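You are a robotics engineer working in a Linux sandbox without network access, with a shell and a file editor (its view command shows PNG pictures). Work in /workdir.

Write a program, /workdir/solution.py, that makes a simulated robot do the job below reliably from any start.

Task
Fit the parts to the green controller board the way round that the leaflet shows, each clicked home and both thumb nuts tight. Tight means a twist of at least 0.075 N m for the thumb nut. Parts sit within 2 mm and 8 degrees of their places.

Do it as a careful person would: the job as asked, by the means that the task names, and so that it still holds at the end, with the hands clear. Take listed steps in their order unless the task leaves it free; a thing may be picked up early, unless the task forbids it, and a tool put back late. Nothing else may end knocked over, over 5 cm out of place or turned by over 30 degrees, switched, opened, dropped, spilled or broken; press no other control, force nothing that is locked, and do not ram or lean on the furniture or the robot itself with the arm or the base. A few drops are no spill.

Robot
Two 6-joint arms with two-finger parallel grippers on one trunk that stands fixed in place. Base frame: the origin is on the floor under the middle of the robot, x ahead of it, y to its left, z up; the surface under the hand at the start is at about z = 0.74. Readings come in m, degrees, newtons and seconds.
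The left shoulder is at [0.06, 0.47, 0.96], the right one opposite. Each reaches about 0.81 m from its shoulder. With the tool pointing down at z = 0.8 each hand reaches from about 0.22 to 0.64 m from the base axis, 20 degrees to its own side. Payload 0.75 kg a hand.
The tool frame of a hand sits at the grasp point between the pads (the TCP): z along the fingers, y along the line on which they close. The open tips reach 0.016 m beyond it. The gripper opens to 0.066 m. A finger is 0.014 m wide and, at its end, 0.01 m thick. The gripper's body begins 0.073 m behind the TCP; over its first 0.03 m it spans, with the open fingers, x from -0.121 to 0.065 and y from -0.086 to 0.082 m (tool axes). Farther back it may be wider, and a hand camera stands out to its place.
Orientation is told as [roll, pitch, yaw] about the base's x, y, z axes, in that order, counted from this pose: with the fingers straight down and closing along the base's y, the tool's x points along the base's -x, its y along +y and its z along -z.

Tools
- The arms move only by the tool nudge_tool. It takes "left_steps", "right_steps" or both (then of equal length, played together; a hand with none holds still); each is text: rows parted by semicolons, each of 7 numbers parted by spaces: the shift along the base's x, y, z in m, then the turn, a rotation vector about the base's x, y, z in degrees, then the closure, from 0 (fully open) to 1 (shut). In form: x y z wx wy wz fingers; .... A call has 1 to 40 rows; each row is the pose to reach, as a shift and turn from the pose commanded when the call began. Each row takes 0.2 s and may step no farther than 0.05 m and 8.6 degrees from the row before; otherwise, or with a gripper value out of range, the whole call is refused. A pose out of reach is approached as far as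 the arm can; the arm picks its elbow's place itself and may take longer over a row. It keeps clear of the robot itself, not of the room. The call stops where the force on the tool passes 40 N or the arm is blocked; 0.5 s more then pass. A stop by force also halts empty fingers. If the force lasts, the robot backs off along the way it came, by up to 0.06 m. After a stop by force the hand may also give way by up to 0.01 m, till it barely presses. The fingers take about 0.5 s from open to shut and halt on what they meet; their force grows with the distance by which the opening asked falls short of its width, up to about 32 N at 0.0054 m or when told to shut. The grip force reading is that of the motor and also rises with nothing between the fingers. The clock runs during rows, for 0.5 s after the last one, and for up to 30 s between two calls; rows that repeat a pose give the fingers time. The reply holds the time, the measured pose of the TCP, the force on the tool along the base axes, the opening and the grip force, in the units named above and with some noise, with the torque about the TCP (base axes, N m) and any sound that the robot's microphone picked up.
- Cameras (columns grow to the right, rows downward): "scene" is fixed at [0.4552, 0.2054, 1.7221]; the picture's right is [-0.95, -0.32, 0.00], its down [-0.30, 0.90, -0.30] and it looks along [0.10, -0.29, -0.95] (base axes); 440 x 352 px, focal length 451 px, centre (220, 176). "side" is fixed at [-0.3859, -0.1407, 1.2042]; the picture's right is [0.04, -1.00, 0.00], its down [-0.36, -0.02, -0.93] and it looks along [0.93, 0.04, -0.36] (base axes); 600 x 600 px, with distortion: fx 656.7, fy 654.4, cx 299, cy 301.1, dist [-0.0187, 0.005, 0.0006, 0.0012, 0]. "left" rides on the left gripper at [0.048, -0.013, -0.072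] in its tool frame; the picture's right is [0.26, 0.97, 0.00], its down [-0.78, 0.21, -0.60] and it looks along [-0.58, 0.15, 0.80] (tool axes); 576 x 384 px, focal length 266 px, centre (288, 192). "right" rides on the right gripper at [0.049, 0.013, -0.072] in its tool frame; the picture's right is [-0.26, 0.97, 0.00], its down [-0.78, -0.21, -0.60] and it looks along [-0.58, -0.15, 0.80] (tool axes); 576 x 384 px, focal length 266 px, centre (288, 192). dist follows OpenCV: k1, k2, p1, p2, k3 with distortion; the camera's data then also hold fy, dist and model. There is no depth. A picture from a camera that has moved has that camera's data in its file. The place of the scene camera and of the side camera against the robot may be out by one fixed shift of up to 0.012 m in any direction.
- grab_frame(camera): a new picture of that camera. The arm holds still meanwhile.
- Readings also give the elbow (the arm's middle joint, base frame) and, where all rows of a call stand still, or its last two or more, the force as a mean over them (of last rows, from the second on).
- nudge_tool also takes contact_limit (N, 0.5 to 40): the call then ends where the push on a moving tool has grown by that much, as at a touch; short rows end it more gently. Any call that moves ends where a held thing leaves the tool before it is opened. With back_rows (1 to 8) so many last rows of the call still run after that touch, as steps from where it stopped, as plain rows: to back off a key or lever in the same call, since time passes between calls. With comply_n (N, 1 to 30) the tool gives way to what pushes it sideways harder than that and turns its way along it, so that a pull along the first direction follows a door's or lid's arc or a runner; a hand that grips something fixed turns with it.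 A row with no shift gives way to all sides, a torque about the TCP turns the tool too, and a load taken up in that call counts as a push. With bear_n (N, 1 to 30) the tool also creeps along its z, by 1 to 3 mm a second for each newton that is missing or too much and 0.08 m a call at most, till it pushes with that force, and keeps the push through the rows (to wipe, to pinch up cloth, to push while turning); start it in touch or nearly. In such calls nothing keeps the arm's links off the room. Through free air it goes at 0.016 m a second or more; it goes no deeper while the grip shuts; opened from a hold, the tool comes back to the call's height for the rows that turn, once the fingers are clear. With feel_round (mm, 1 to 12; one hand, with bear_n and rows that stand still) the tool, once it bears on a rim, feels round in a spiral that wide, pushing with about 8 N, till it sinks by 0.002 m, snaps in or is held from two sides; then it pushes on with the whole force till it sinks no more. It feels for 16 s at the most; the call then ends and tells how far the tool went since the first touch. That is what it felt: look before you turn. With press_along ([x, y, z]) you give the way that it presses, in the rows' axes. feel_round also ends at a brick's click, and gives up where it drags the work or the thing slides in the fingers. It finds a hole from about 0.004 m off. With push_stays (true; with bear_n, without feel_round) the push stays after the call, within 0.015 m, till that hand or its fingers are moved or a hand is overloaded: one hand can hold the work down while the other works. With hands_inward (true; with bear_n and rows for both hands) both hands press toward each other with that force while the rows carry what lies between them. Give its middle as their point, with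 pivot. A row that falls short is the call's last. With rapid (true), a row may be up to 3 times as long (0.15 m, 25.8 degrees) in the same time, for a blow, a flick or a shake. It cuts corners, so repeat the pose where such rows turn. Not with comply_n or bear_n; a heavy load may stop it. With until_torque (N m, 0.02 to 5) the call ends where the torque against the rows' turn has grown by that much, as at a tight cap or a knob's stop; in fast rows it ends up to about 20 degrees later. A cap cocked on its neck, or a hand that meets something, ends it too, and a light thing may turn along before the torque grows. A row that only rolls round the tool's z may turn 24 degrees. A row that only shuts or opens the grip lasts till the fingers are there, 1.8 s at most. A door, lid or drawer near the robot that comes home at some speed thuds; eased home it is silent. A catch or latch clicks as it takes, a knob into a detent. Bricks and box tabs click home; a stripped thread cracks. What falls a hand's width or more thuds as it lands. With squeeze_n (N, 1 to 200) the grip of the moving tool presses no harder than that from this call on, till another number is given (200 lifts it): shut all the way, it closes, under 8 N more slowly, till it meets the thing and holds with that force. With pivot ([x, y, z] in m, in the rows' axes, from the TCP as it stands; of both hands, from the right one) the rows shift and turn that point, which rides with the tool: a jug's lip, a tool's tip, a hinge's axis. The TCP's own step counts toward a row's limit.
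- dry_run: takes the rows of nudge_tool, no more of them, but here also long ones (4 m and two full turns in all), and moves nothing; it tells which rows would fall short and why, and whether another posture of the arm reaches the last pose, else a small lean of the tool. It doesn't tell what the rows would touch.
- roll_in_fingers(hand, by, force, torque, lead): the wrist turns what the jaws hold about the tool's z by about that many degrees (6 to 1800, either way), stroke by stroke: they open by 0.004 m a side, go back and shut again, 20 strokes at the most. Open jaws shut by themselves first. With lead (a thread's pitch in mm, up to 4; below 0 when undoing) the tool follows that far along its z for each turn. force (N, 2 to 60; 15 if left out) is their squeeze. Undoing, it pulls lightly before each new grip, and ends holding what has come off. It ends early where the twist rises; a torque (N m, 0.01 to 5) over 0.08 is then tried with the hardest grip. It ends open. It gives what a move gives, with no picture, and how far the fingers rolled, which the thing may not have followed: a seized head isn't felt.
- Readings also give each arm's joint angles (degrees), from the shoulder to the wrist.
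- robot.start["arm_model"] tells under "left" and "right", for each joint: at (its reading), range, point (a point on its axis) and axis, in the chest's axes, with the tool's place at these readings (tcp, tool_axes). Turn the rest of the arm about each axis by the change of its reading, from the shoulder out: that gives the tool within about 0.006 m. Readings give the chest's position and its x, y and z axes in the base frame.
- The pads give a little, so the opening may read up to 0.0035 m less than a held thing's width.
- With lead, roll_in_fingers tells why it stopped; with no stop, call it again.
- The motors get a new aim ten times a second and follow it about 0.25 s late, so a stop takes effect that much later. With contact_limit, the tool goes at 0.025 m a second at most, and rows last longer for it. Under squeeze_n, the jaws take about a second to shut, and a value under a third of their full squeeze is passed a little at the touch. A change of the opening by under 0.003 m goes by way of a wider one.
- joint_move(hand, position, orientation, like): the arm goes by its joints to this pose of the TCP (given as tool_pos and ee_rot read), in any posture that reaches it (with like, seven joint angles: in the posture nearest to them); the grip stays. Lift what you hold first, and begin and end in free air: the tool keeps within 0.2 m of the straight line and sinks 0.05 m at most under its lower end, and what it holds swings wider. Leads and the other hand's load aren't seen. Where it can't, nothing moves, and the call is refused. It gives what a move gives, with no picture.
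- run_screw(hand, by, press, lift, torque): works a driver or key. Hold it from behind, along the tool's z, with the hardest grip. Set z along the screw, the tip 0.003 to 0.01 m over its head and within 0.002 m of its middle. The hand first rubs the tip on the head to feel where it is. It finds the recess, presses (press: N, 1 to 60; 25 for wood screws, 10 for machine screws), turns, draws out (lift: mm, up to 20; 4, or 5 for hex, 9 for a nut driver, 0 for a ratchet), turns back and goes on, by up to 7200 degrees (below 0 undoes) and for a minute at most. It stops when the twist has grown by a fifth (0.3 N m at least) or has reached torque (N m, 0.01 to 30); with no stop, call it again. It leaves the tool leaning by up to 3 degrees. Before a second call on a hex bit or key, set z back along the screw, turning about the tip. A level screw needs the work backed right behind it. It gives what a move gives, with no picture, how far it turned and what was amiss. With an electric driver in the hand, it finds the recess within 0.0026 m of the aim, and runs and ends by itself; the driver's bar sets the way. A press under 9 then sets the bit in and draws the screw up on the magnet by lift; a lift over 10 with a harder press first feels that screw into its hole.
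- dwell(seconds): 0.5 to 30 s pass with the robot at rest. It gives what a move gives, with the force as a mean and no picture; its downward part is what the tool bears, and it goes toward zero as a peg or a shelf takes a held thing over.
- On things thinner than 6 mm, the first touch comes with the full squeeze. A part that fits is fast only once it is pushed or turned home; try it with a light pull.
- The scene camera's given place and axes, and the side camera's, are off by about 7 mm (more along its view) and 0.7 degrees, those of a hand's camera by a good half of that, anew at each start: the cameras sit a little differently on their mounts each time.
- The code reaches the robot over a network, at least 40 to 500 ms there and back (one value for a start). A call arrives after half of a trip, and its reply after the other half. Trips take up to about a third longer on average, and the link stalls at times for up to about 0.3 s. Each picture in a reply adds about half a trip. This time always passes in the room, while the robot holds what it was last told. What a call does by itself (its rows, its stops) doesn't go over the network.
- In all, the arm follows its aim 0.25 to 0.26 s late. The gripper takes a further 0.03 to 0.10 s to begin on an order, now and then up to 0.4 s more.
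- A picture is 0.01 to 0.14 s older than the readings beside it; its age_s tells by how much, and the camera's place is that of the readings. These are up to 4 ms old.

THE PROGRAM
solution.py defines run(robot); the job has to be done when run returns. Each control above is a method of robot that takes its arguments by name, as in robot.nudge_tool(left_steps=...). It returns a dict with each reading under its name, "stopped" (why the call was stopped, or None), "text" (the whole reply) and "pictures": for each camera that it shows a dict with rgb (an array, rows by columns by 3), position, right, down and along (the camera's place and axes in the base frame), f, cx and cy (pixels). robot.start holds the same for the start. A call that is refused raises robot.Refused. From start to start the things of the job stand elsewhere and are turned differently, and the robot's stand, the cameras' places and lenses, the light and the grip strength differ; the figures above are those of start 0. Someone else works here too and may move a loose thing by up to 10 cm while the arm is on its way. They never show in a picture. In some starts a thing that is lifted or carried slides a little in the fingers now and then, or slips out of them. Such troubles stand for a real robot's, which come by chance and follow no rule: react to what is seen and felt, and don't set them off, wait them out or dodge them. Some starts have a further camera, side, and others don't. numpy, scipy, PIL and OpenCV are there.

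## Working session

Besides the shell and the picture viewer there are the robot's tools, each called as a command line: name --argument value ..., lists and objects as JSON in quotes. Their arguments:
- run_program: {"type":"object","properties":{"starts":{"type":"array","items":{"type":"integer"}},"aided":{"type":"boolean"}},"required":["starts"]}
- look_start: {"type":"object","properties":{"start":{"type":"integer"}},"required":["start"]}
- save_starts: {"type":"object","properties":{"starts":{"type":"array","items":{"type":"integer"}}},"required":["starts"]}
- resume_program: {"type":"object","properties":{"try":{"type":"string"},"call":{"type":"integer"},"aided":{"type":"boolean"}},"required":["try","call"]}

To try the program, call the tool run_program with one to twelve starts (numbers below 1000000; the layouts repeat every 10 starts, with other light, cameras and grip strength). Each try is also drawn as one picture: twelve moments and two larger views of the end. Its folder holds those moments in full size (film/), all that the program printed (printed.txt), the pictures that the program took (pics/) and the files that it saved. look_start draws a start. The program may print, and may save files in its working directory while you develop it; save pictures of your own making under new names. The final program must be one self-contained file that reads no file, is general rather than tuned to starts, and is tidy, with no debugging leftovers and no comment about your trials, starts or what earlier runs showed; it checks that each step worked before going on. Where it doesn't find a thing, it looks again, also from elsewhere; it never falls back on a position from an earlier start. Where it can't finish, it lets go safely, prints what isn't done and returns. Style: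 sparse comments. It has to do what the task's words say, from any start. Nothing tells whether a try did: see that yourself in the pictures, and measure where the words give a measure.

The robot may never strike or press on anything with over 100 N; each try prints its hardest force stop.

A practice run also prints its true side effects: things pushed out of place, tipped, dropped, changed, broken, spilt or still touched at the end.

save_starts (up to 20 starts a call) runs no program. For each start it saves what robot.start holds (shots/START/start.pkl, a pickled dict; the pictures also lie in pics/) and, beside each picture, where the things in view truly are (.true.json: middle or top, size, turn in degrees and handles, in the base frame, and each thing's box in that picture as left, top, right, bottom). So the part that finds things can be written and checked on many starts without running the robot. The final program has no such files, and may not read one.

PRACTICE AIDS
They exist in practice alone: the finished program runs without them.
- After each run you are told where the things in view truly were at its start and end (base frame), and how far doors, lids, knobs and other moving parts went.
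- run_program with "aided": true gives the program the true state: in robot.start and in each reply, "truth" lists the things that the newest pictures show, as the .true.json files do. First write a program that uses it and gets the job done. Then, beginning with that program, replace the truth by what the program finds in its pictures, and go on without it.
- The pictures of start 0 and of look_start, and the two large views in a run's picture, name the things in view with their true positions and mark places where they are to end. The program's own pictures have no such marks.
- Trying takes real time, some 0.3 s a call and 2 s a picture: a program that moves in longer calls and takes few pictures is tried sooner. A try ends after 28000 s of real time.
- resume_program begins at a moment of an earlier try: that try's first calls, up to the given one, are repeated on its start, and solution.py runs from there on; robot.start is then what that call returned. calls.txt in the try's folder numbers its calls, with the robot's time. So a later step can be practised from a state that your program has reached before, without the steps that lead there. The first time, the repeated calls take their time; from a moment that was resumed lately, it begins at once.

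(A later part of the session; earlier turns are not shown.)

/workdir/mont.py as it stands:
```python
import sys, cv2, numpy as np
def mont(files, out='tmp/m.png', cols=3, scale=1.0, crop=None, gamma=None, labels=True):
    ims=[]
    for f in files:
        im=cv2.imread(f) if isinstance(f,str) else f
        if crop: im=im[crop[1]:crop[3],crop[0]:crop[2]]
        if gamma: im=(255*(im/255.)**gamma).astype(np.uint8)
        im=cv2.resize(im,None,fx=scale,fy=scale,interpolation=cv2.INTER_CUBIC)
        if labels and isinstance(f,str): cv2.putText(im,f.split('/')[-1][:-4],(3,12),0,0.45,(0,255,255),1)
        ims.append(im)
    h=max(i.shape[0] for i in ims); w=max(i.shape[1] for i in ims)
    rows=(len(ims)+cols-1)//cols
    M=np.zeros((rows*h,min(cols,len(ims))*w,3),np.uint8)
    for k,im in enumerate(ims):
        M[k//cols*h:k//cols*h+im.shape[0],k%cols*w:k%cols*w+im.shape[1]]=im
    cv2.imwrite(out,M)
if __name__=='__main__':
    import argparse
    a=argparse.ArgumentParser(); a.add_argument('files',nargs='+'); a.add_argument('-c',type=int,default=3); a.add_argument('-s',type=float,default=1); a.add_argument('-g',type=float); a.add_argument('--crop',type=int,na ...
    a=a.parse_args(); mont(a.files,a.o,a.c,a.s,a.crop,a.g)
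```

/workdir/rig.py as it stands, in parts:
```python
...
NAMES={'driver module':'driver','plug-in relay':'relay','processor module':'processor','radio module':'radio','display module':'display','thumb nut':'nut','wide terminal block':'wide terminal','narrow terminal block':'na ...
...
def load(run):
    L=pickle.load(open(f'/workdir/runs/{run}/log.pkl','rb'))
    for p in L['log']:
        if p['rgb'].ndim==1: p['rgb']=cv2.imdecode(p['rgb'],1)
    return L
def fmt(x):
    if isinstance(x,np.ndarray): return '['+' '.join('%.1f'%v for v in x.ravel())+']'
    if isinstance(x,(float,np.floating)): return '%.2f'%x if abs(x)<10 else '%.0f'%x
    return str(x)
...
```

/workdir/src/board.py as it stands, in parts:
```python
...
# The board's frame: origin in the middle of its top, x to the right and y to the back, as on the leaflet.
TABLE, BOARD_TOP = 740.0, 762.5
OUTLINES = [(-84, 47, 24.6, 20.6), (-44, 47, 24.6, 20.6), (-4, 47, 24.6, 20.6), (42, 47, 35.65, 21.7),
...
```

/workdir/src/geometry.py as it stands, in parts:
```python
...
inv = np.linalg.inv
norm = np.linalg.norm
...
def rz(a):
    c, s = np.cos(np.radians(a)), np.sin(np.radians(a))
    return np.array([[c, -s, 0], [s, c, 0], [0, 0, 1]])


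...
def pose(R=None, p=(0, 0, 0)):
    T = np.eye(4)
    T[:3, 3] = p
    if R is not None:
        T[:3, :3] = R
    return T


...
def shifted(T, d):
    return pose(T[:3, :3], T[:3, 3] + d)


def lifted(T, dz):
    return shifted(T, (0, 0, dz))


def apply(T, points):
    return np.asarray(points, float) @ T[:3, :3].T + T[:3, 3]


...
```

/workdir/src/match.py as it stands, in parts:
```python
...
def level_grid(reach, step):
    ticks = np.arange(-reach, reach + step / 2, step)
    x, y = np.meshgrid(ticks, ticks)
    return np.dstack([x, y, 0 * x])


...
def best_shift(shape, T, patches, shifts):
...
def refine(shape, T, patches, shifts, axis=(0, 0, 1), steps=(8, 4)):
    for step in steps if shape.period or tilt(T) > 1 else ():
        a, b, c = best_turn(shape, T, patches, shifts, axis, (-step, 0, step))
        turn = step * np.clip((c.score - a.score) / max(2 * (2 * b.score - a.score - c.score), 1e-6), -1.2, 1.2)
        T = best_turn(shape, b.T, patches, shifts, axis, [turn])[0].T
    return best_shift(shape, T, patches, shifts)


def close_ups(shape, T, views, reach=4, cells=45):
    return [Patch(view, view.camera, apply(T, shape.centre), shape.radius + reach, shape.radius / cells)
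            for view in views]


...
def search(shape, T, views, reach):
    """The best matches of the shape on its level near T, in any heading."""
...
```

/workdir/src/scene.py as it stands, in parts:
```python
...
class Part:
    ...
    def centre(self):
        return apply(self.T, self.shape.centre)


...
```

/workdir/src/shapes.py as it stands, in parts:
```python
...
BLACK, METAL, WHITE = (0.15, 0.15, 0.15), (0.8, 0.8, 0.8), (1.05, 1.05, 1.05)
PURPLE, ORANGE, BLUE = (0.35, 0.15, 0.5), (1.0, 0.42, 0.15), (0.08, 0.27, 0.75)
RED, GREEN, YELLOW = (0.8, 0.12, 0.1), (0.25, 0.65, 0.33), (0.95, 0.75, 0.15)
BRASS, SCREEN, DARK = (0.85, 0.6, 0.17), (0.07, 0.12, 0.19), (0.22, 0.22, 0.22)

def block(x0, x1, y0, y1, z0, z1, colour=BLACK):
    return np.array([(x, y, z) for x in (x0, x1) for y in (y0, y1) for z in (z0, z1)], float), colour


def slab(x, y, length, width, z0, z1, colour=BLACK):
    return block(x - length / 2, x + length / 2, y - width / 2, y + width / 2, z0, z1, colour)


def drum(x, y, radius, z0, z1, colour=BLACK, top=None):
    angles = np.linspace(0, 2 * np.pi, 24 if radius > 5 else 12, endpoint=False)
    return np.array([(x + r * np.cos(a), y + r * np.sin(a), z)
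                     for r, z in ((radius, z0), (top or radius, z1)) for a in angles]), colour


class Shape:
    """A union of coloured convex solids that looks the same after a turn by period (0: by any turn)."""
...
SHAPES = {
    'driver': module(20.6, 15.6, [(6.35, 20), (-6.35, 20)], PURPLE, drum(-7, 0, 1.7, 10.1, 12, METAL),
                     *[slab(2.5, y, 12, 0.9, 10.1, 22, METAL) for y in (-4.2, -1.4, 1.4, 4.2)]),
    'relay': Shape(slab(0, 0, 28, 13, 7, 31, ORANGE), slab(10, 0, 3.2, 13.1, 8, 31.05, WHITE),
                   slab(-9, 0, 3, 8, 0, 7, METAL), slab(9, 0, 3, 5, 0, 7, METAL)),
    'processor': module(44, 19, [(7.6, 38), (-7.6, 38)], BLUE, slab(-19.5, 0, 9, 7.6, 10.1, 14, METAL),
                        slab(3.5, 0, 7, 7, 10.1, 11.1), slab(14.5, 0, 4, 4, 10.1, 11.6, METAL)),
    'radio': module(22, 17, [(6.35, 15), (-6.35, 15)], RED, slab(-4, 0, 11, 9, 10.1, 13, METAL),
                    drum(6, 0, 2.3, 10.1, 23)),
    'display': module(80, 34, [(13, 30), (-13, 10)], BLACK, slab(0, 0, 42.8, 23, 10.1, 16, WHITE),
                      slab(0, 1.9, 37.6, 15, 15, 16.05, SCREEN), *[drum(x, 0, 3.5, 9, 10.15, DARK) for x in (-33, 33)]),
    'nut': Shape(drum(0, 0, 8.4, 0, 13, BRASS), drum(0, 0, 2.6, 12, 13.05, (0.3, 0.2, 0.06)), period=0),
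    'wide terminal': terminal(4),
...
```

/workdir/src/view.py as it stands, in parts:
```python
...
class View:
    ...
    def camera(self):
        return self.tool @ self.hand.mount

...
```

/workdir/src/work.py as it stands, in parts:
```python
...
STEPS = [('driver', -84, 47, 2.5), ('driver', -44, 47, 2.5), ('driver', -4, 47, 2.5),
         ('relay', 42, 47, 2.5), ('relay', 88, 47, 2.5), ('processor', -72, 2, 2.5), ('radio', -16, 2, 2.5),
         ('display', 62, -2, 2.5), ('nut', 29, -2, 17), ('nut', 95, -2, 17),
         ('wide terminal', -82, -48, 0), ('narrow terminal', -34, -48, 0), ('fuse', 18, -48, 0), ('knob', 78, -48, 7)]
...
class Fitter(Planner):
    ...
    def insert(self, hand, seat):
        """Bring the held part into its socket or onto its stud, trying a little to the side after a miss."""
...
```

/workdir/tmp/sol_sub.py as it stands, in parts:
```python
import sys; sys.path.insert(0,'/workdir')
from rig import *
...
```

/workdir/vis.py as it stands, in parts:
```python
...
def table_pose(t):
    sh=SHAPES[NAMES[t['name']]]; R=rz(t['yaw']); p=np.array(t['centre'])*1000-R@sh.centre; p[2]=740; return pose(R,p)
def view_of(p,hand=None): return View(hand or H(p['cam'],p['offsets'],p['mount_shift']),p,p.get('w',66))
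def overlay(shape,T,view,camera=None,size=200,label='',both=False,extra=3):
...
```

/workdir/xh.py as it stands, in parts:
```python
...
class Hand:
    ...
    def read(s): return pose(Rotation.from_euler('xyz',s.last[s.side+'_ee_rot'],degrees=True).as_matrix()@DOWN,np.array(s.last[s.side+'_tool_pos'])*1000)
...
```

```bash
cd /workdir
awk '/STEP 8/,/STEP 9/' runs/028_start35/notes.txt | awk '{ printf "%s |", $0} END{print ""}' | cut -c1-2300; echo;  awk '/STEP 9/,0' runs/028_start37/notes.txt | awk '{ printf "%s |", $0} END{print ""}' | cut -c1-1500; python - <<'E'
import sys; sys.path.insert(0,'/workdir')
from vis import *
ims=[]
for run,rng,key in (('028_start35',(300,400),'nut'),('028_start37',(350,367),'nut')):
    L=load(run)
    for p in L['log']:
        if rng[0]<=p['n']<=rng[1]:
            print(p['n'],p['tag'],[(np.round(np.array(t['centre'])*1000,1).tolist(),t.get('yaw'),t.get('tilt')) for t in p['truth'] if key in t['name']])
            im=np.ascontiguousarray(p['rgb'][::-1,::-1,::-1][120:384,130:430]); im=(255*(im/255.)**0.6).astype(np.uint8); cv2.putText(im,'%d %s'%(p['n'],p['tag']),(3,14),0,0.5,(0,255,255),1); ims.append(im)
mont(ims,cols=4)
E
grep -h -A3 -i "roll_in\|until" runs/021_start21/notes.txt | head; tail -32 runs/021_start21/notes.txt | cut -c1-200
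```

```text
304 STEP 8 nut |308 inspect nut 248 0.76 [-0.9 -0.4 0.0] |308 plan nut left True 0.58 0.00 [325.8 250.3 746.5] |313   sight 234 0.66 [0.0 0.4 0.0] |317   down [0.6 -0.2 -0.3] |318   sight 234 0.55 [0.2 -0.2 0.0] |319   width -0.80 [0.5 0.1 0.8 0.0 0.2 0.0] |320   hand 196 0.49 [0.7 0.0 -0.0] |323   hand 200 0.36 [0.0 0.0 -1.5] |323   board 58 [-0.0 0.1 -0.1 0.2 -0.1 0.0] |332   over [0.1 -0.3 -1.8] |333     in [0.5 0.9 4.6] 13 |334     on [0.7 1.2 4.7] 12 |334 MISS |337   hand 191 0.32 [0.0 0.0 5.3] |337   board 56 [-0.0 -0.1 -0.1 0.2 -0.1 0.0] |341   over [0.6 0.2 0.4] |342     in [0.6 -0.0 -0.4] 4.50 |343     on [0.6 0.1 -0.5] 8.00 |346     pull 0.21 -5.90 |347     pull 4.71 -5.20 |348 MISS |351   hand 213 0.47 [0.0 0.0 0.3] |351   board 56 [0.2 0.1 -0.2 0.2 -0.0 0.0] |355   over [0.4 0.3 0.5] |356     in [0.7 -0.1 -0.5] 5.80 |357     on [0.8 0.0 -0.7] 8.70 |360     pull 1.30 -5.20 |361     pull 2.11 -6.40 |362 MISS |365   hand 212 0.47 [-0.0 0.0 0.3] |365   board 56 [0.0 -0.4 -0.0 0.2 -0.1 0.0] |369   over [-0.6 0.7 0.4] |370     in [-0.0 -0.2 -0.8] 7.00 |371     on [0.1 -0.1 -0.8] 7.00 |374     pull 1.11 -5.20 |375     pull 3.11 -4.70 |376 MISS |379   hand 212 0.45 [-0.0 0.0 0.5] |379   board 59 [0.1 -0.1 -0.2 0.2 -0.1 0.0] |383   over [-0.0 -0.6 -0.2] |384     in [-0.5 0.0 0.0] 3.80 |385     on [-0.6 -0.1 -0.4] 6.10 |388     pull -2.79 -6.00 |389     pull -0.89 -6.70 |390     pull 1.62 -7.20 |396   strokes 0.00 [-32.7 50.1 61.1 0.2 68.6 -1.1] -150 150 |404   centre [0.1 0.5 -0.4] |406    grip 0.00 [-0.6 -0.3 -0.7] |409    grip 0.00 [-0.9 -0.6 -0.0] |412    grip 0.00 [-0.6 -1.0 -0.4] |415    grip 0.00 [-0.3 -1.9 -0.6] |422   centre [0.0 -0.3 -0.1] |424    grip 0.10 [0.2 -0.2 -0.4] |441   centre [0.0 -0.4 -0.4] |443    grip 0.00 [0.1 0.3 0.8] |446    grip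 0.00 [-0.1 0.1 0.6] |449    grip 0.00 [-0.7 0.0 -0.2] |452    grip 0.10 [-1.1 0.0 -0.7] |455    grip 0.30 [-0.9 -0.4 -0.8] |458    grip 0.20 [-0.8 -0.7 -0.7] |461    grip 0.00 [-0.4 -1.5 -0.9] |468   centre [0.6 -0.4 1.3] |470    grip 0.00 [-0.0 -0.3 -0.2] |473    grip 0.30 [0.4 0.0 1.4] |476    grip 0.00 [-0.8 0.3 0.6] |479    grip 0.10 [-1.0 0.2 -0.2] |482    grip 0.00 [-0.6 -0.3 -0.1] |485    grip 0.20 [-0.8 0.1 -0.4] |488    grip 0.00 [-0.6 -0.8 -0.3] |495   centre [0.1 -0.1 1.0] |497    grip 0.10 [1.5

347 STEP 9 nut |351 inspect nut 222 0.67 [0.1 -0.0 0.0] |351 plan nut left False 8.62 30 [464.9 -70.5 746.5] |356   sight 218 0.66 [-0.6 2.0 0.0] |365   down [-0.4 -0.5 0.2] |366   sight 212 0.68 [-1.8 2.6 0.0] |366 SETBACK the nut is not where it was |371 inspect nut 220 0.67 [-0.1 -0.6 0.0] |371 plan nut left False 8.62 30 [464.8 -70.6 746.5] |376   sight 222 0.68 [-0.8 2.0 0.0] |390   down [1.6 -2.7 3.5] |390 SETBACK the fingers did not get round the nut |395 inspect nut 222 0.68 [0.2 -0.2 0.0] |395 plan nut left False 8.62 30 [465.0 -70.5 746.5] |400   sight 220 0.69 [-0.6 2.0 0.0] |404   down [-0.7 -0.2 -1.0] |405   sight 211 0.66 [-1.6 2.6 0.0] |405 SETBACK the nut is not where it was |410 inspect nut 216 0.65 [-0.0 -0.4 0.0] |410 plan nut left False 8.62 30 [464.8 -70.4 746.5] |415   sight 217 0.67 [-0.8 1.8 0.0] |424   down [0.3 -0.4 -0.2] |425   sight 210 0.67 [-1.4 2.4 0.0] |425 SETBACK the nut is not where it was |
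300 push display [([325.0, 250.0, 746.0], 82.0, 0), ([490.0, 36.0, 746.0], 60.0, 0)]
304 left display [([325.0, 250.0, 746.0], 82.0, 0), ([490.0, 36.0, 746.0], 60.0, 0)]
308 inspect nut [([325.0, 250.0, 746.0], 82.0, 0), ([490.0, 36.0, 746.0], 60.0, 0)]
313 hover nut [([325.0, 250.0, 746.0], 82.0, 0), ([490.0, 36.0, 746.0], 60.0, 0)]
318 down nut [([325.0, 250.0, 746.0], 82.0, 0), ([490.0, 36.0, 746.0], 60.0, 0)]
320 shut nut [([325.0, 251.0, 746.0], 83.0, 0), ([490.0, 36.0, 746.0], 60.0, 0)]
323 over nut [([521.0, 176.0, 826.0], 93.0, 0), ([490.0, 36.0, 746.0], 60.0, 0)]
337 over nut [([519.0, 176.0, 828.0], 121.0, 5), ([490.0, 36.0, 746.0], 60.0, 0)]
351 over nut [([519.0, 177.0, 829.0], 121.0, 5), ([490.0, 36.0, 746.0], 60.0, 0)]
365 over nut [([519.0, 176.0, 828.0], 121.0, 5), ([490.0, 36.0, 746.0], 60.0, 0)]
379 over nut [([517.0, 178.0, 826.0], 121.0, 5), ([490.0, 36.0, 746.0], 60.0, 0)]
392 push nut [([525.0, 180.0, 792.0], 22.0, 4), ([490.0, 36.0, 746.0], 60.0, 0)]
396 left nut [([543.0, 215.0, 771.0], -180.0, 90), ([490.0, 36.0, 746.0], 60.0, 0)]
351 inspect nut [([521.0, 174.0, 781.0], -15.0, 0), ([467.0, -61.0, 746.0], -40.0, 0)]
356 hover nut [([521.0, 174.0, 781.0], -15.0, 0), ([467.0, -61.0, 746.0], -40.0, 0)]
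366 down nut [([521.0, 174.0, 781.0], -15.0, 0), ([467.0, -61.0, 746.0], -40.0, 0)]
343 grip [1.6 0.3 13.9] F [-5.4 -2.9 -2.1] tz 0.01 w 0.20 26 q5 -149 
345 turned [3.0 0.9 13.4] F [7.8 3.0 -0.3] tz 0.04 w 0.20 26 q5 149 
346       [31.4 4.0 18.5] t0 y-32
349 back [4.7 1.0 17.0] F [10.6 5.9 -0.6] tz -0.06 w 25 0.00 q5 -149 
354   centre [0.5 0.1 -0.2]
355 rest [1.0 -2.3 12.9] F [-6.8 -4.9 -2.8] tz 0.00 w 25 0.00 q5 -149 
356 grip [1.9 -1.5 14.8] F [-7.6 -4.9 -3.6] tz 0.02 w 0.20 26 q5 -149 
358 turned [2.5 2.4 13.3] F [9.4 5.1 -2.3] tz -0.02 w 0.20 26 q5 149 
359       [31.4 4.0 18.5] t0 y-32
362 back [4.6 0.9 17.9] F [9.3 4.4 -0.7] tz 0.03 w 25 0.10 q5 -149 
367   centre [0.4 -0.1 -0.0]
368 rest [0.5 0.4 13.2] F [-8.8 -5.1 -2.8] tz -0.01 w 25 0.00 q5 -149 
369 grip [1.3 0.7 14.1] F [-5.9 -4.0 -2.4] tz -0.04 w 0.10 26 q5 -149 
371 turned [2.5 1.0 13.3] F [13.1 6.9 0.1] tz -0.01 w 0.10 26 q5 149 
372       [31.4 4.0 18.5] t0 y-32
375 back [5.0 2.5 18.6] F [10.1 5.3 0.4] tz -0.04 w 25 0.00 q5 -149 
380   centre [0.2 0.7 0.3]
381 rest [0.3 -2.3 12.3] F [-7.2 -4.4 -4.1] tz -0.02 w 25 0.00 q5 -149 
382 grip [0.0 1.0 14.1] F [-6.8 -3.2 -3.2] tz 0.00 w 0.00 26 q5 -149 
384 turned [2.5 0.9 13.2] F [9.8 5.8 1.5] tz -0.04 w 0.00 26 q5 149 
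385       [31.4 4.0 18.5] t0 y-31
388 back [3.7 -0.1 15.9] F [7.3 3.7 -0.5] tz -0.06 w 25 0.10 q5 -149 
398   centre [0.8 0.6 -0.1]
399 rest [-0.4 -3.1 11.6] F [-7.1 -4.2 -4.1] tz -0.06 w 25 0.00 q5 -149 
400 grip [0.4 -0.1 14.0] F [1.5 1.4 -2.2] tz -0.01 w 0.00 26 q5 -149 
402 turned [2.8 0.7 13.3] F [13.1 6.5 -0.2] tz -0.03 w 0.00 26 q5 149 
403       [31.4 4.0 18.5] t0 y-31
406 back [3.9 0.4 17.9] F [10.6 4.4 1.1] tz -0.07 w 25 0.10 q5 -149 
411   centre [0.7 0.7 0.8]
412 rest [1.3 -1.1 12.5] F [-8.7 -5.3 -2.2] tz -0.05 w 25 0.00 q5 -150 
414 end [3.7 0.1 44.9] F [-1.6 -0.9 -7.6] tz 0.05 w 25 0.10 q5 -149 
415       [31.4 4.0 18.5] t0 y-31
```

View /workdir/tmp/m.png

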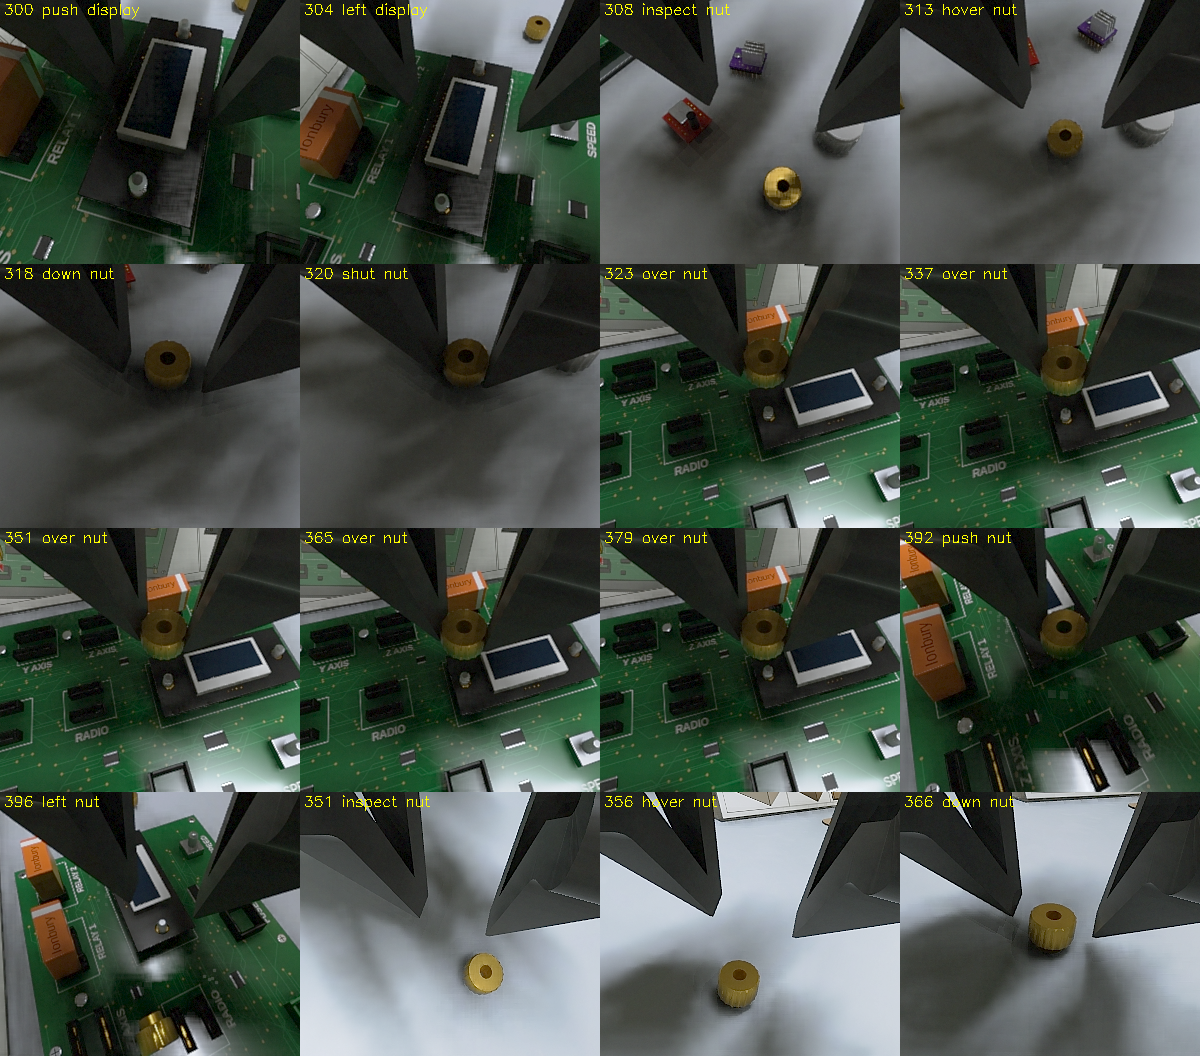

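```bash
cd /workdir; cat > tmp/h1.py <<'E'
"""collect picks: views + truth"""
import sys,glob; sys.path.insert(0,'/workdir')
from vis import *
from work import *
out=[]
for d in sorted(glob.glob('/workdir/runs/025*')+glob.glob('/workdir/runs/028*')):
    run=d.split('/')[-1]; L=pickle.load(open(d+'/log.pkl','rb')); P=L['log']
    cps={}
    for f in glob.glob(d+'/cp_*.pkl'):
        S,n=pickle.load(open(f,'rb')); cps[n]=S
    for i,p in enumerate(P):
        if p['tag'].startswith('shut'):
            name=p['tag'][5:]; seq=[q for q in P[i-3:i+2]]
            if [q['tag'].split()[0] for q in seq[:3]]!=['inspect','hover','down']: continue
            if len(seq)<5 or not seq[4]['tag'].startswith('over'): seq=seq[:4]
            calls=[c for c in L['calls'] if seq[2]['n']-1<=c['n']<=seq[3]['n']]
            later=min([n for n in cps if n>p['n']],default=max(cps))
            out.append(dict(run=run,name=name,pics=seq,calls=calls,board=cps[later].board,offsets={h.side:(h.offsets,h.mount_shift) for h in cps[later].hands},main=L['extra']['main']))
pickle.dump(out,open('/workdir/tmp/picks.pkl','wb')); print(len(out))
E
python tmp/h1.py; cat > tmp/h2.py <<'E'
import sys; sys.path.insert(0,'/workdir')
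from vis import *
from work import *
K=pickle.load(open('/workdir/tmp/picks.pkl','rb'))
def views_of(k):
    out=[]
    for p in k['pics']:
        p=dict(p); p['rgb']=cv2.imdecode(p['rgb'],1); out.append(view_of(p))
    return out
def start_pose(k,V):
    sh=SHAPES[k['name']]; tip=apply(V[2].tool,(3,0,10))
    t=min((t for t in k['pics'][2]['truth'] if NAMES.get(t['name'])==k['name']),key=lambda t:norm(np.array(t['centre'])*1000-tip))
    T=table_pose(t); return search(sh,shifted(T,(tip-apply(T,sh.centre))*(1,1,0)),[V[1]],8)[0].T
def tri(sh,T,views):
    T=refine(sh,T,close_ups(sh,T,views),level_grid(3,0.1),steps=(3,)).T
    P=close_ups(sh,T,views); zs=np.arange(-3,3.1,0.25)
    M=[best_shift(sh,lifted(T,z),P,level_grid(3,0.1)) for z in zs]; i=np.argmax([m.score for m in M])
    return M[i],zs[i],T
if __name__=='__main__':
  R={}
  for k in K:
    if sys.argv[1:] and k['name'] not in sys.argv[1:]: continue
    V=views_of(k); sh=SHAPES[k['name']]
    if k['pics'][0]['cam']!=k['pics'][1]['cam']: continue
    m,z,T=tri(sh,start_pose(k,V),V[:3]); sl=[round(np.degrees(np.arccos((lambda d:d[2]/norm(d))(v.camera[:3,3]-apply(T,sh.centre))))) for v in V[:3]]
    R.setdefault(k['name'],[]).append('%s:%d/%d %.1f'%(k['run'][-2:],sl[0],sl[2],z))
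  for n,r in R.items(): print(n,' | '.join(r))
E
python tmp/h2.py
```

```text
81
driver 32:14/38 0.8 | 32:28/53 0.2 | 32:20/64 0.8 | 32:14/29 1.8 | 33:14/32 0.8 | 33:35/48 1.2 | 33:14/28 2.5 | 33:14/27 2.0 | 35:13/30 1.0 | 35:23/30 0.8 | 35:14/24 1.0 | 36:14/11 -0.8 | 36:14/8 0.2 | 36:15/16 0.2 | 37:14/27 1.8 | 37:14/27 3.0 | 37:22/26 1.0 | 38:12/50 3.0 | 38:18/54 0.5 | 38:28/65 1.2 | 38:12/28 1.0
relay 32:14/27 0.5 | 32:14/27 1.0 | 33:24/29 0.5 | 35:7/58 -1.2 | 36:24/23 -0.2 | 36:13/23 0.2 | 37:13/37 -0.5 | 37:14/43 -1.5 | 38:15/27 0.8 | 38:14/22 1.0 | 32:14/27 0.8 | 32:14/27 0.5 | 35:26/58 -0.5 | 35:15/35 -0.5 | 35:25/14 0.0 | 37:13/37 -0.2 | 37:14/42 -1.5
processor 32:20/43 1.5 | 32:25/30 2.2 | 33:29/49 1.2 | 33:14/27 2.0 | 36:14/34 0.5 | 36:24/57 0.5 | 38:28/68 1.2 | 38:13/31 1.0
radio 32:14/17 1.0 | 33:14/39 -0.5 | 36:14/18 1.2 | 38:13/35 -1.5 | 38:14/29 0.8
display 32:14/28 0.2 | 33:24/26 0.0 | 36:21/60 0.2 | 36:15/29 0.5 | 38:14/28 0.8 | 32:24/27 0.5 | 35:25/31 0.0 | 37:13/27 2.8
wide terminal 32:14/29 0.2 | 33:15/29 0.2 | 38:24/39 1.8
narrow terminal 32:14/28 0.5 | 33:14/27 0.8 | 36:31/46 0.2 | 36:14/45 -0.5 | 38:26/65 0.5
knob 32:14/32 1.2 | 36:14/32 0.8 | 38:15/31 2.2
fuse 33:15/21 -0.5 | 36:15/22 0.2 | 38:14/30 0.5
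nut 32:20/59 1.0 | 32:14/28 2.5 | 32:22/53 1.2 | 32:14/28 2.0 | 35:14/30 0.8 | 35:14/24 -0.2 | 37:14/27 2.2
```

```bash
cd /workdir; cat > tmp/h3.py <<'E'
import sys; sys.path.insert(0,'/workdir/tmp')
from h2 import *
ims=[]
for name in sys.argv[1:]:
    ks=[k for k in K if k['name']==name and k['pics'][0]['cam']==k['pics'][1]['cam']]
    def slant(k):
        p=k['pics'][2]; return -p['along'][2]
    for k in sorted(ks,key=slant)[:2]:
        V=views_of(k); sh=SHAPES[name]; T=start_pose(k,V); T=refine(sh,T,close_ups(sh,T,V[:1]),level_grid(4,0.1),steps=(3,)).T
        ims.append(overlay(sh,T,V[2],size=250,both=True,label=k['run'][-2:]+name))
mont(ims,cols=2)
E
python tmp/h3.py relay nut knob driver processor
```

```text
(no output)
```

View /workdir/tmp/m.png

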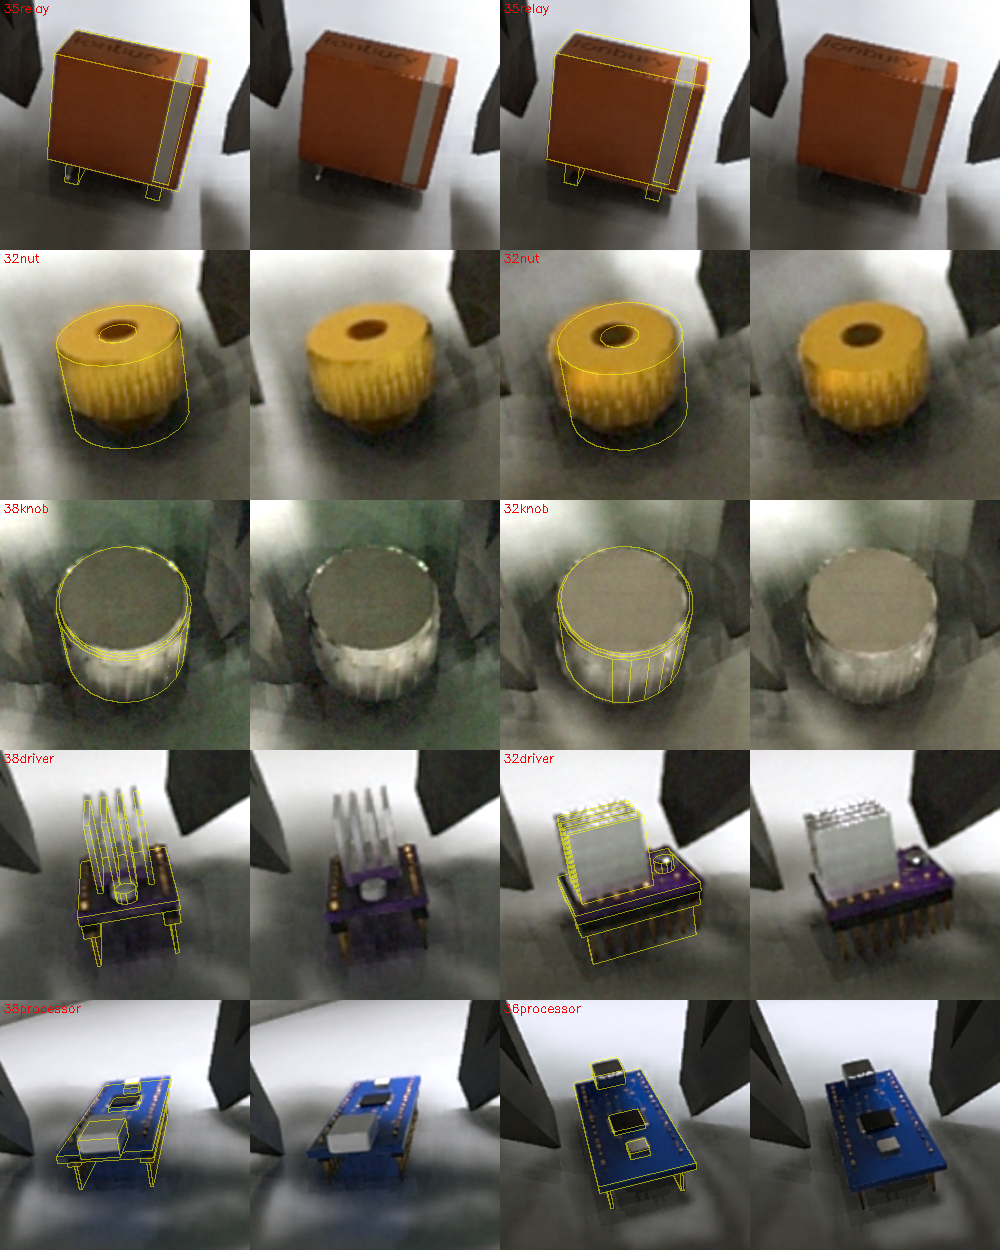

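```bash
cd /workdir; cat > tmp/h4.py <<'E'
import sys; sys.path.insert(0,'/workdir/tmp')
from h2 import *
def mod(p,rows,colour,*top):
    z=p['z']
    return Shape(slab(0,0,p['l'],p['w'],z-1.6,z,colour),*top,*[slab(0,y,s,2.5,z-4.1,z-1.6) for y,s in rows],*[slab(0,y,s-2,0.6,0,z-4.1,BRASS) for y,s in rows])
def term(p,n):
    xs=5*(np.arange(n)-(n-1)/2)
    return Shape(block(-p['l']/2,p['l']/2,p['y0'],p['y1'],p['z0'],p['z1'],GREEN),slab(0,0,5*n-1,8,0,p['z0'],GREEN),*[drum(x,p['sy'],1.9,p['z1']-1,p['z1']+.1,METAL) for x in xs],*[slab(x,p['y0']+.1,3,0.3,p['h']-2,p['h']+2) for x in xs])
M={'relay':(dict(l=28,w=13,z0=7,z1=31,sx=10,sw=3.2),lambda p:Shape(slab(0,0,p['l'],p['w'],p['z0'],p['z1'],ORANGE),slab(p['sx'],0,p['sw'],p['w']+.1,p['z0']+1,p['z1']+.05,WHITE),slab(-9,0,1,8,0,p['z0'],METAL),slab(9,0,1,5,0,p['z0'],METAL))),
'nut':(dict(r=8.4,z0=3.5,z1=13,b=5.5,h=2.6),lambda p:Shape(drum(0,0,p['r'],p['z0'],p['z1'],BRASS),drum(0,0,p['b'],0,p['z0'],(0.35,0.25,0.08)),drum(0,0,p['h'],p['z1']-1,p['z1']+.05,(0.3,0.2,0.06)),period=0)),
'knob':(dict(r=11,z0=0,z1=17,t=10.4),lambda p:Shape(drum(0,0,p['r'],p['z0'],p['z1']-1,(.8,.8,.8)),drum(0,0,p['t'],15,p['z1'],(1.7,1.7,1.7)),period=0)),
'driver':(dict(z=10.1,l=20.6,w=15.6,top=22,f0=10.1,x0=-3.5,x1=8.5,fy=1.4,tx=-7,tz=12),lambda p:mod(p,[(6.35,20),(-6.35,20)],PURPLE,drum(p['tx'],0,1.7,10,p['tz'],METAL),*[block(p['x0'],p['x1'],k*p['fy']-.45,k*p['fy']+.45,p['f0'],p['top'],METAL) for k in (-3,-1,1,3)])),
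'processor':(dict(z=10.1,l=44,w=19,ux=-19.5,uz=14,cx=3.5,cz=11.1,qx=14.5,qz=11.6),lambda p:mod(p,[(7.6,38),(-7.6,38)],BLUE,slab(p['ux'],0,9,7.6,10,p['uz'],METAL),slab(p['cx'],0,7,7,10,p['cz']),slab(p['qx'],0,4,4,10,p['qz'],METAL))),
'radio':(dict(z=10.1,l=22,w=17,cx=-4,cz=13,ax=6,az=23,ar=2.3),lambda p:mod(p,[(6.35,15),(-6.35,15)],RED,slab(p['cx'],0,11,9,10,p['cz'],METAL),drum(p['ax'],0,p['ar'],10,p['az']))),
'display':(dict(z=10.1,l=80,w=34,fl=42.8,fw=23,fz=16,sy=1.9),lambda p:mod(p,[(13,30),(-13,10)],BLACK,slab(0,0,p['fl'],p['fw'],10,p['fz'],WHITE),slab(0,p['sy'],37.6,15,15,p['fz']+.05,SCREEN),*[drum(x,0,3.5,9,p['z']+.05,DARK) for x in (-33,33)])),
'wide terminal':(dict(l=20,y0=-9.5,y1=5.5,z0=8,z1=23,sy=-4,h=14),lambda p:term(p,4)),
'narrow terminal':(dict(l=10,y0=-9.5,y1=5.5,z0=8,z1=23,sy=-4,h=14),lambda p:term(p,2)),
'fuse':(dict(l=14,w=12,z0=0,z1=22,a=9,b=7),lambda p:Shape(slab(0,0,p['l'],p['w'],p['z0'],p['z1'],YELLOW),slab(0,0,p['a'],p['b'],21,p['z1']+.05,METAL),period=180))}
for name in sys.argv[1:]:
    p,make=M[name]; data=[]
    for k in K:
        if k['name']!=name or k['pics'][0]['cam']!=k['pics'][1]['cam']: continue
        V=views_of(k); sh=make(p); T=start_pose(k,V); P=close_ups(sh,T,V[:3],cells=60); data.append([refine(sh,T,P,level_grid(3,0.1),steps=(3,)).T,P])
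    def total(p):
        sh=make(p); return np.mean([best_shift(sh,T,P,level_grid(1.2,0.1)).score for T,P in data])
    s0=total(p)
    for step in (0.6,0.4,0.3):
        for key in p:
            a,b,c=(total({**p,key:p[key]+d}) for d in (-step,0,step))
            p[key]=round(p[key]+step*np.clip((c-a)/max(2*(2*b-a-c),1e-6),-1,1),2)
        for d in data: d[0]=refine(make(p),d[0],d[1],level_grid(2,0.1),steps=(2,)).T
    print(name,len(data),'%.0f -> %.0f'%(s0,total(p)),{k:float(v) for k,v in p.items()},flush=True)
E
export OMP_NUM_THREADS=1; (python tmp/h4.py relay nut knob processor display > tmp/a.txt &  python tmp/h4.py driver radio 'wide terminal' 'narrow terminal' fuse > tmp/b.txt; wait); cat tmp/a.txt tmp/b.txt
```

```text
relay 17 562 -> 566 {'l': 28.02, 'w': 13.09, 'z0': 5.81, 'z1': 30.71, 'sx': 9.98, 'sw': 2.9}
nut 7 241 -> 248 {'r': 8.74, 'z0': 4.8, 'z1': 13.95, 'b': 5.73, 'h': 2.98}
knob 3 23 -> 27 {'r': 11.45, 'z0': 1.23, 'z1': 17.72, 't': 10.23}
processor 8 524 -> 539 {'z': 10.76, 'l': 44.08, 'w': 19.37, 'ux': -19.29, 'uz': 14.82, 'cx': 2.93, 'cz': 11.45, 'qx': 14.01, 'qz': 12.54}
display 8 628 -> 648 {'z': 10.31, 'l': 80.28, 'w': 34.09, 'fl': 41.92, 'fw': 21.95, 'fz': 16.57, 'sy': 1.65}
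driver 21 82 -> 97 {'z': 10.95, 'l': 20.92, 'w': 15.87, 'top': 22.66, 'f0': 10.1, 'x0': -2.57, 'x1': 9.54, 'fy': 1.29, 'tx': -7.04, 'tz': 12.84}
radio 5 249 -> 261 {'z': 9.37, 'l': 22.6, 'w': 17.44, 'cx': -3.91, 'cz': 12.87, 'ax': 7.11, 'az': 22.52, 'ar': 2.15}
wide terminal 3 310 -> 316 {'l': 20.5, 'y0': -9.56, 'y1': 5.32, 'z0': 7.75, 'z1': 23.55, 'sy': -4.02, 'h': 13.84}
narrow terminal 5 173 -> 174 {'l': 9.87, 'y0': -9.18, 'y1': 5.64, 'z0': 8.24, 'z1': 23.22, 'sy': -3.73, 'h': 14.13}
fuse 3 228 -> 231 {'l': 14.33, 'w': 12.23, 'z0': 0.51, 'z1': 22.5, 'a': 8.43, 'b': 6.41}
```

```bash
cd /workdir; python - <<'E'
s=open('src/shapes.py').read()
s=s.replace("""drum(-7, 0, 1.7, 10.1, 12, METAL),
                     *[slab(2.5, y, 12, 0.9, 10.1, 22, METAL) for y in (-4.2, -1.4, 1.4, 4.2)]),""","""drum(-7, 0, 1.7, 10.1, 12.2, METAL),
                     *[slab(3.5, y, 12, 0.9, 10.1, 22, METAL) for y in (-4, -1.3, 1.3, 4)]),""")
s=s.replace("""Shape(slab(0, 0, 28, 13, 7, 31, ORANGE), slab(10, 0, 3.2, 13.1, 8, 31.05, WHITE),
                   slab(-9, 0, 3, 8, 0, 7, METAL), slab(9, 0, 3, 5, 0, 7, METAL)),""","""Shape(slab(0, 0, 28, 13, 5.6, 30.5, ORANGE), slab(10, 0, 3, 13.1, 6.6, 30.55, WHITE),
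                   slab(-9, 0, 1, 8, 0, 6, METAL), slab(9, 0, 1, 5, 0, 6, METAL)),""")
s=s.replace("""slab(-19.5, 0, 9, 7.6, 10.1, 14, METAL),
                        slab(3.5, 0, 7, 7, 10.1, 11.1), slab(14.5, 0, 4, 4, 10.1, 11.6, METAL)),""","""slab(-19.3, 0, 9, 7.6, 10.1, 14.1, METAL),
                        slab(3, 0, 7, 7, 10.1, 11.1), slab(14, 0, 4, 4, 10.1, 12, METAL)),""")
s=s.replace("drum(6, 0, 2.3, 10.1, 23)","drum(7, 0, 2.1, 10.1, 23)")
s=s.replace("slab(0, 0, 42.8, 23, 10.1, 16, WHITE)","slab(0, 0, 42, 22, 10.1, 16, WHITE)").replace("slab(0, 1.9, 37.6","slab(0, 1.7, 37.6")
s=s.replace("""Shape(drum(0, 0, 8.4, 0, 13, BRASS), drum(0, 0, 2.6, 12, 13.05, (0.3, 0.2, 0.06)), period=0),""","""Shape(drum(0, 0, 8.5, 4.1, 13.2, BRASS), drum(0, 0, 5.5, 0, 4.1, TARNISH), drum(0, 0, 2.9, 12, 13.25, TARNISH),
                 period=0),""")
s=s.replace("BRASS, SCREEN, DARK = (0.85, 0.6, 0.17), (0.07, 0.12, 0.19), (0.22, 0.22, 0.22)","BRASS, TARNISH = (0.85, 0.6, 0.17), (0.32, 0.22, 0.07)\nSCREEN, DARK = (0.07, 0.12, 0.19), (0.22, 0.22, 0.22)")
open('src/shapes.py','w').write(s)
s=open('src/board.py').read()
s=s.replace("740.0, 762.5","740.0, 762.0"); open('src/board.py','w').write(s)
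E
cat > tmp/h5.py <<'E'
"""true board poses per layout from seated parts"""
import sys,glob; sys.path.insert(0,'/workdir')
from vis import *
from work import *
out={}
for d in sorted(glob.glob('/workdir/runs/025*')+glob.glob('/workdir/runs/028*')):
    L=pickle.load(open(d+'/log.pkl','rb')); B=L['extra']['board']; last={}
    for p in L['log']:
        for t in p['truth']:
            if t['name'] in NAMES and 0.77<t['centre'][2]<0.7825 and t['tilt']<2:
                n=NAMES[t['name']]; c=np.array(t['centre'])*1000; loc=apply(inv(B),c)
                cand=[s for s in STEPS if s[0]==n]; s=min(cand,key=lambda s:norm(loc[:2]-s[1:3]))
                if norm(loc[:2]-s[1:3])<20: last[s]=c
    lay=int(d[-1]); out.setdefault(lay,[]).extend(last.items())
res={}
for lay,items in out.items():
    A=np.array([np.array(s[1:3])+SHAPES[s[0]].centre[:2] for s,c in items]); C=np.array([c for s,c in items])
    f=lambda x:(A@rz(x[2])[:2,:2].T+x[:2]-C[:,:2]).ravel()
    x=least_squares(f,[500,0,-110.],loss='soft_l1').x; res[lay]=pose(rz(x[2]),(x[0],x[1],762))
    e=f(x).reshape(-1,2)@rz(x[2])[:2,:2]
    print(lay,x,' '.join('%s%s'%(s[0][:3],fmt(np.r_[-v,c[2]-SHAPES[s[0]].centre[2]-762])) for (s,c),v in zip(items,e)))
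pickle.dump(res,open('/workdir/tmp/btrue.pkl','wb'))
E
python tmp/h5.py
```

```text
2 [ 512.92 -227.12 -135.13] dri[-1.1 -0.6 3.0] dri[0.2 0.3 2.0] rel[0.2 -0.3 2.7] rel[-0.6 -0.2 2.7] pro[-0.1 -0.1 4.0] rad[-0.4 0.1 2.5] dis[0.8 -0.0 3.0] wid[-0.1 0.3 0.5] nar[0.0 0.4 0.5] fus[0.3 -0.1 1.0] kno[-0.3 0.1 7.5] rel[0.2 -0.3 2.7] dis[0.8 -0.0 3.0] nut[-0.2 -0.1 12.4]
3 [ 477.56 -191.42 -135.36] dri[0.4 -0.1 2.0] dri[-0.0 0.1 2.0] dri[0.3 -0.3 2.0] rel[-0.5 -0.1 2.7] pro[-0.5 -0.3 3.0] rad[0.5 0.0 2.5] dis[0.3 0.3 3.0] wid[-0.3 0.0 0.5] nar[-0.2 0.3 0.5] fus[0.1 0.0 1.0]
5 [523.   202.35 -89.95] dri[0.4 0.1 2.0] dri[0.4 0.0 2.0] dri[-0.6 0.0 2.0] rel[-0.6 -0.1 2.7] dis[0.3 -0.0 3.0]
6 [ 583.68 -155.92 -135.18] dri[-0.2 -0.2 2.0] dri[-0.6 -0.1 3.0] rel[0.1 0.1 2.7] rel[0.1 -0.5 3.7] rad[0.3 -0.4 3.5] dis[0.1 -0.4 2.0] nar[0.0 0.7 0.5] fus[0.4 0.3 -0.0] kno[-0.2 0.4 7.5]
7 [523.01 202.81 -90.04] dri[0.8 -0.1 2.0] dri[-0.2 -0.0 2.0] dri[0.8 -0.0 2.0] rel[-0.2 0.0 2.7] rel[-0.2 0.0 2.7] rel[-0.2 0.1 2.7] dis[-0.2 0.0 3.0] nut[-0.2 0.0 12.4]
8 [ 512.93 -226.89 -135.06] dri[0.5 -0.3 3.0] dri[0.1 -0.2 1.0] dri[-0.3 -0.2 2.0] rel[0.4 -0.2 2.7] rel[-0.3 -0.1 2.7] pro[-0.6 -0.5 4.0] dis[-0.4 0.1 3.0] wid[0.1 0.6 0.5] nar[0.1 0.6 0.5] fus[0.5 0.1 -0.0] kno[-0.1 0.1 7.5]
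```

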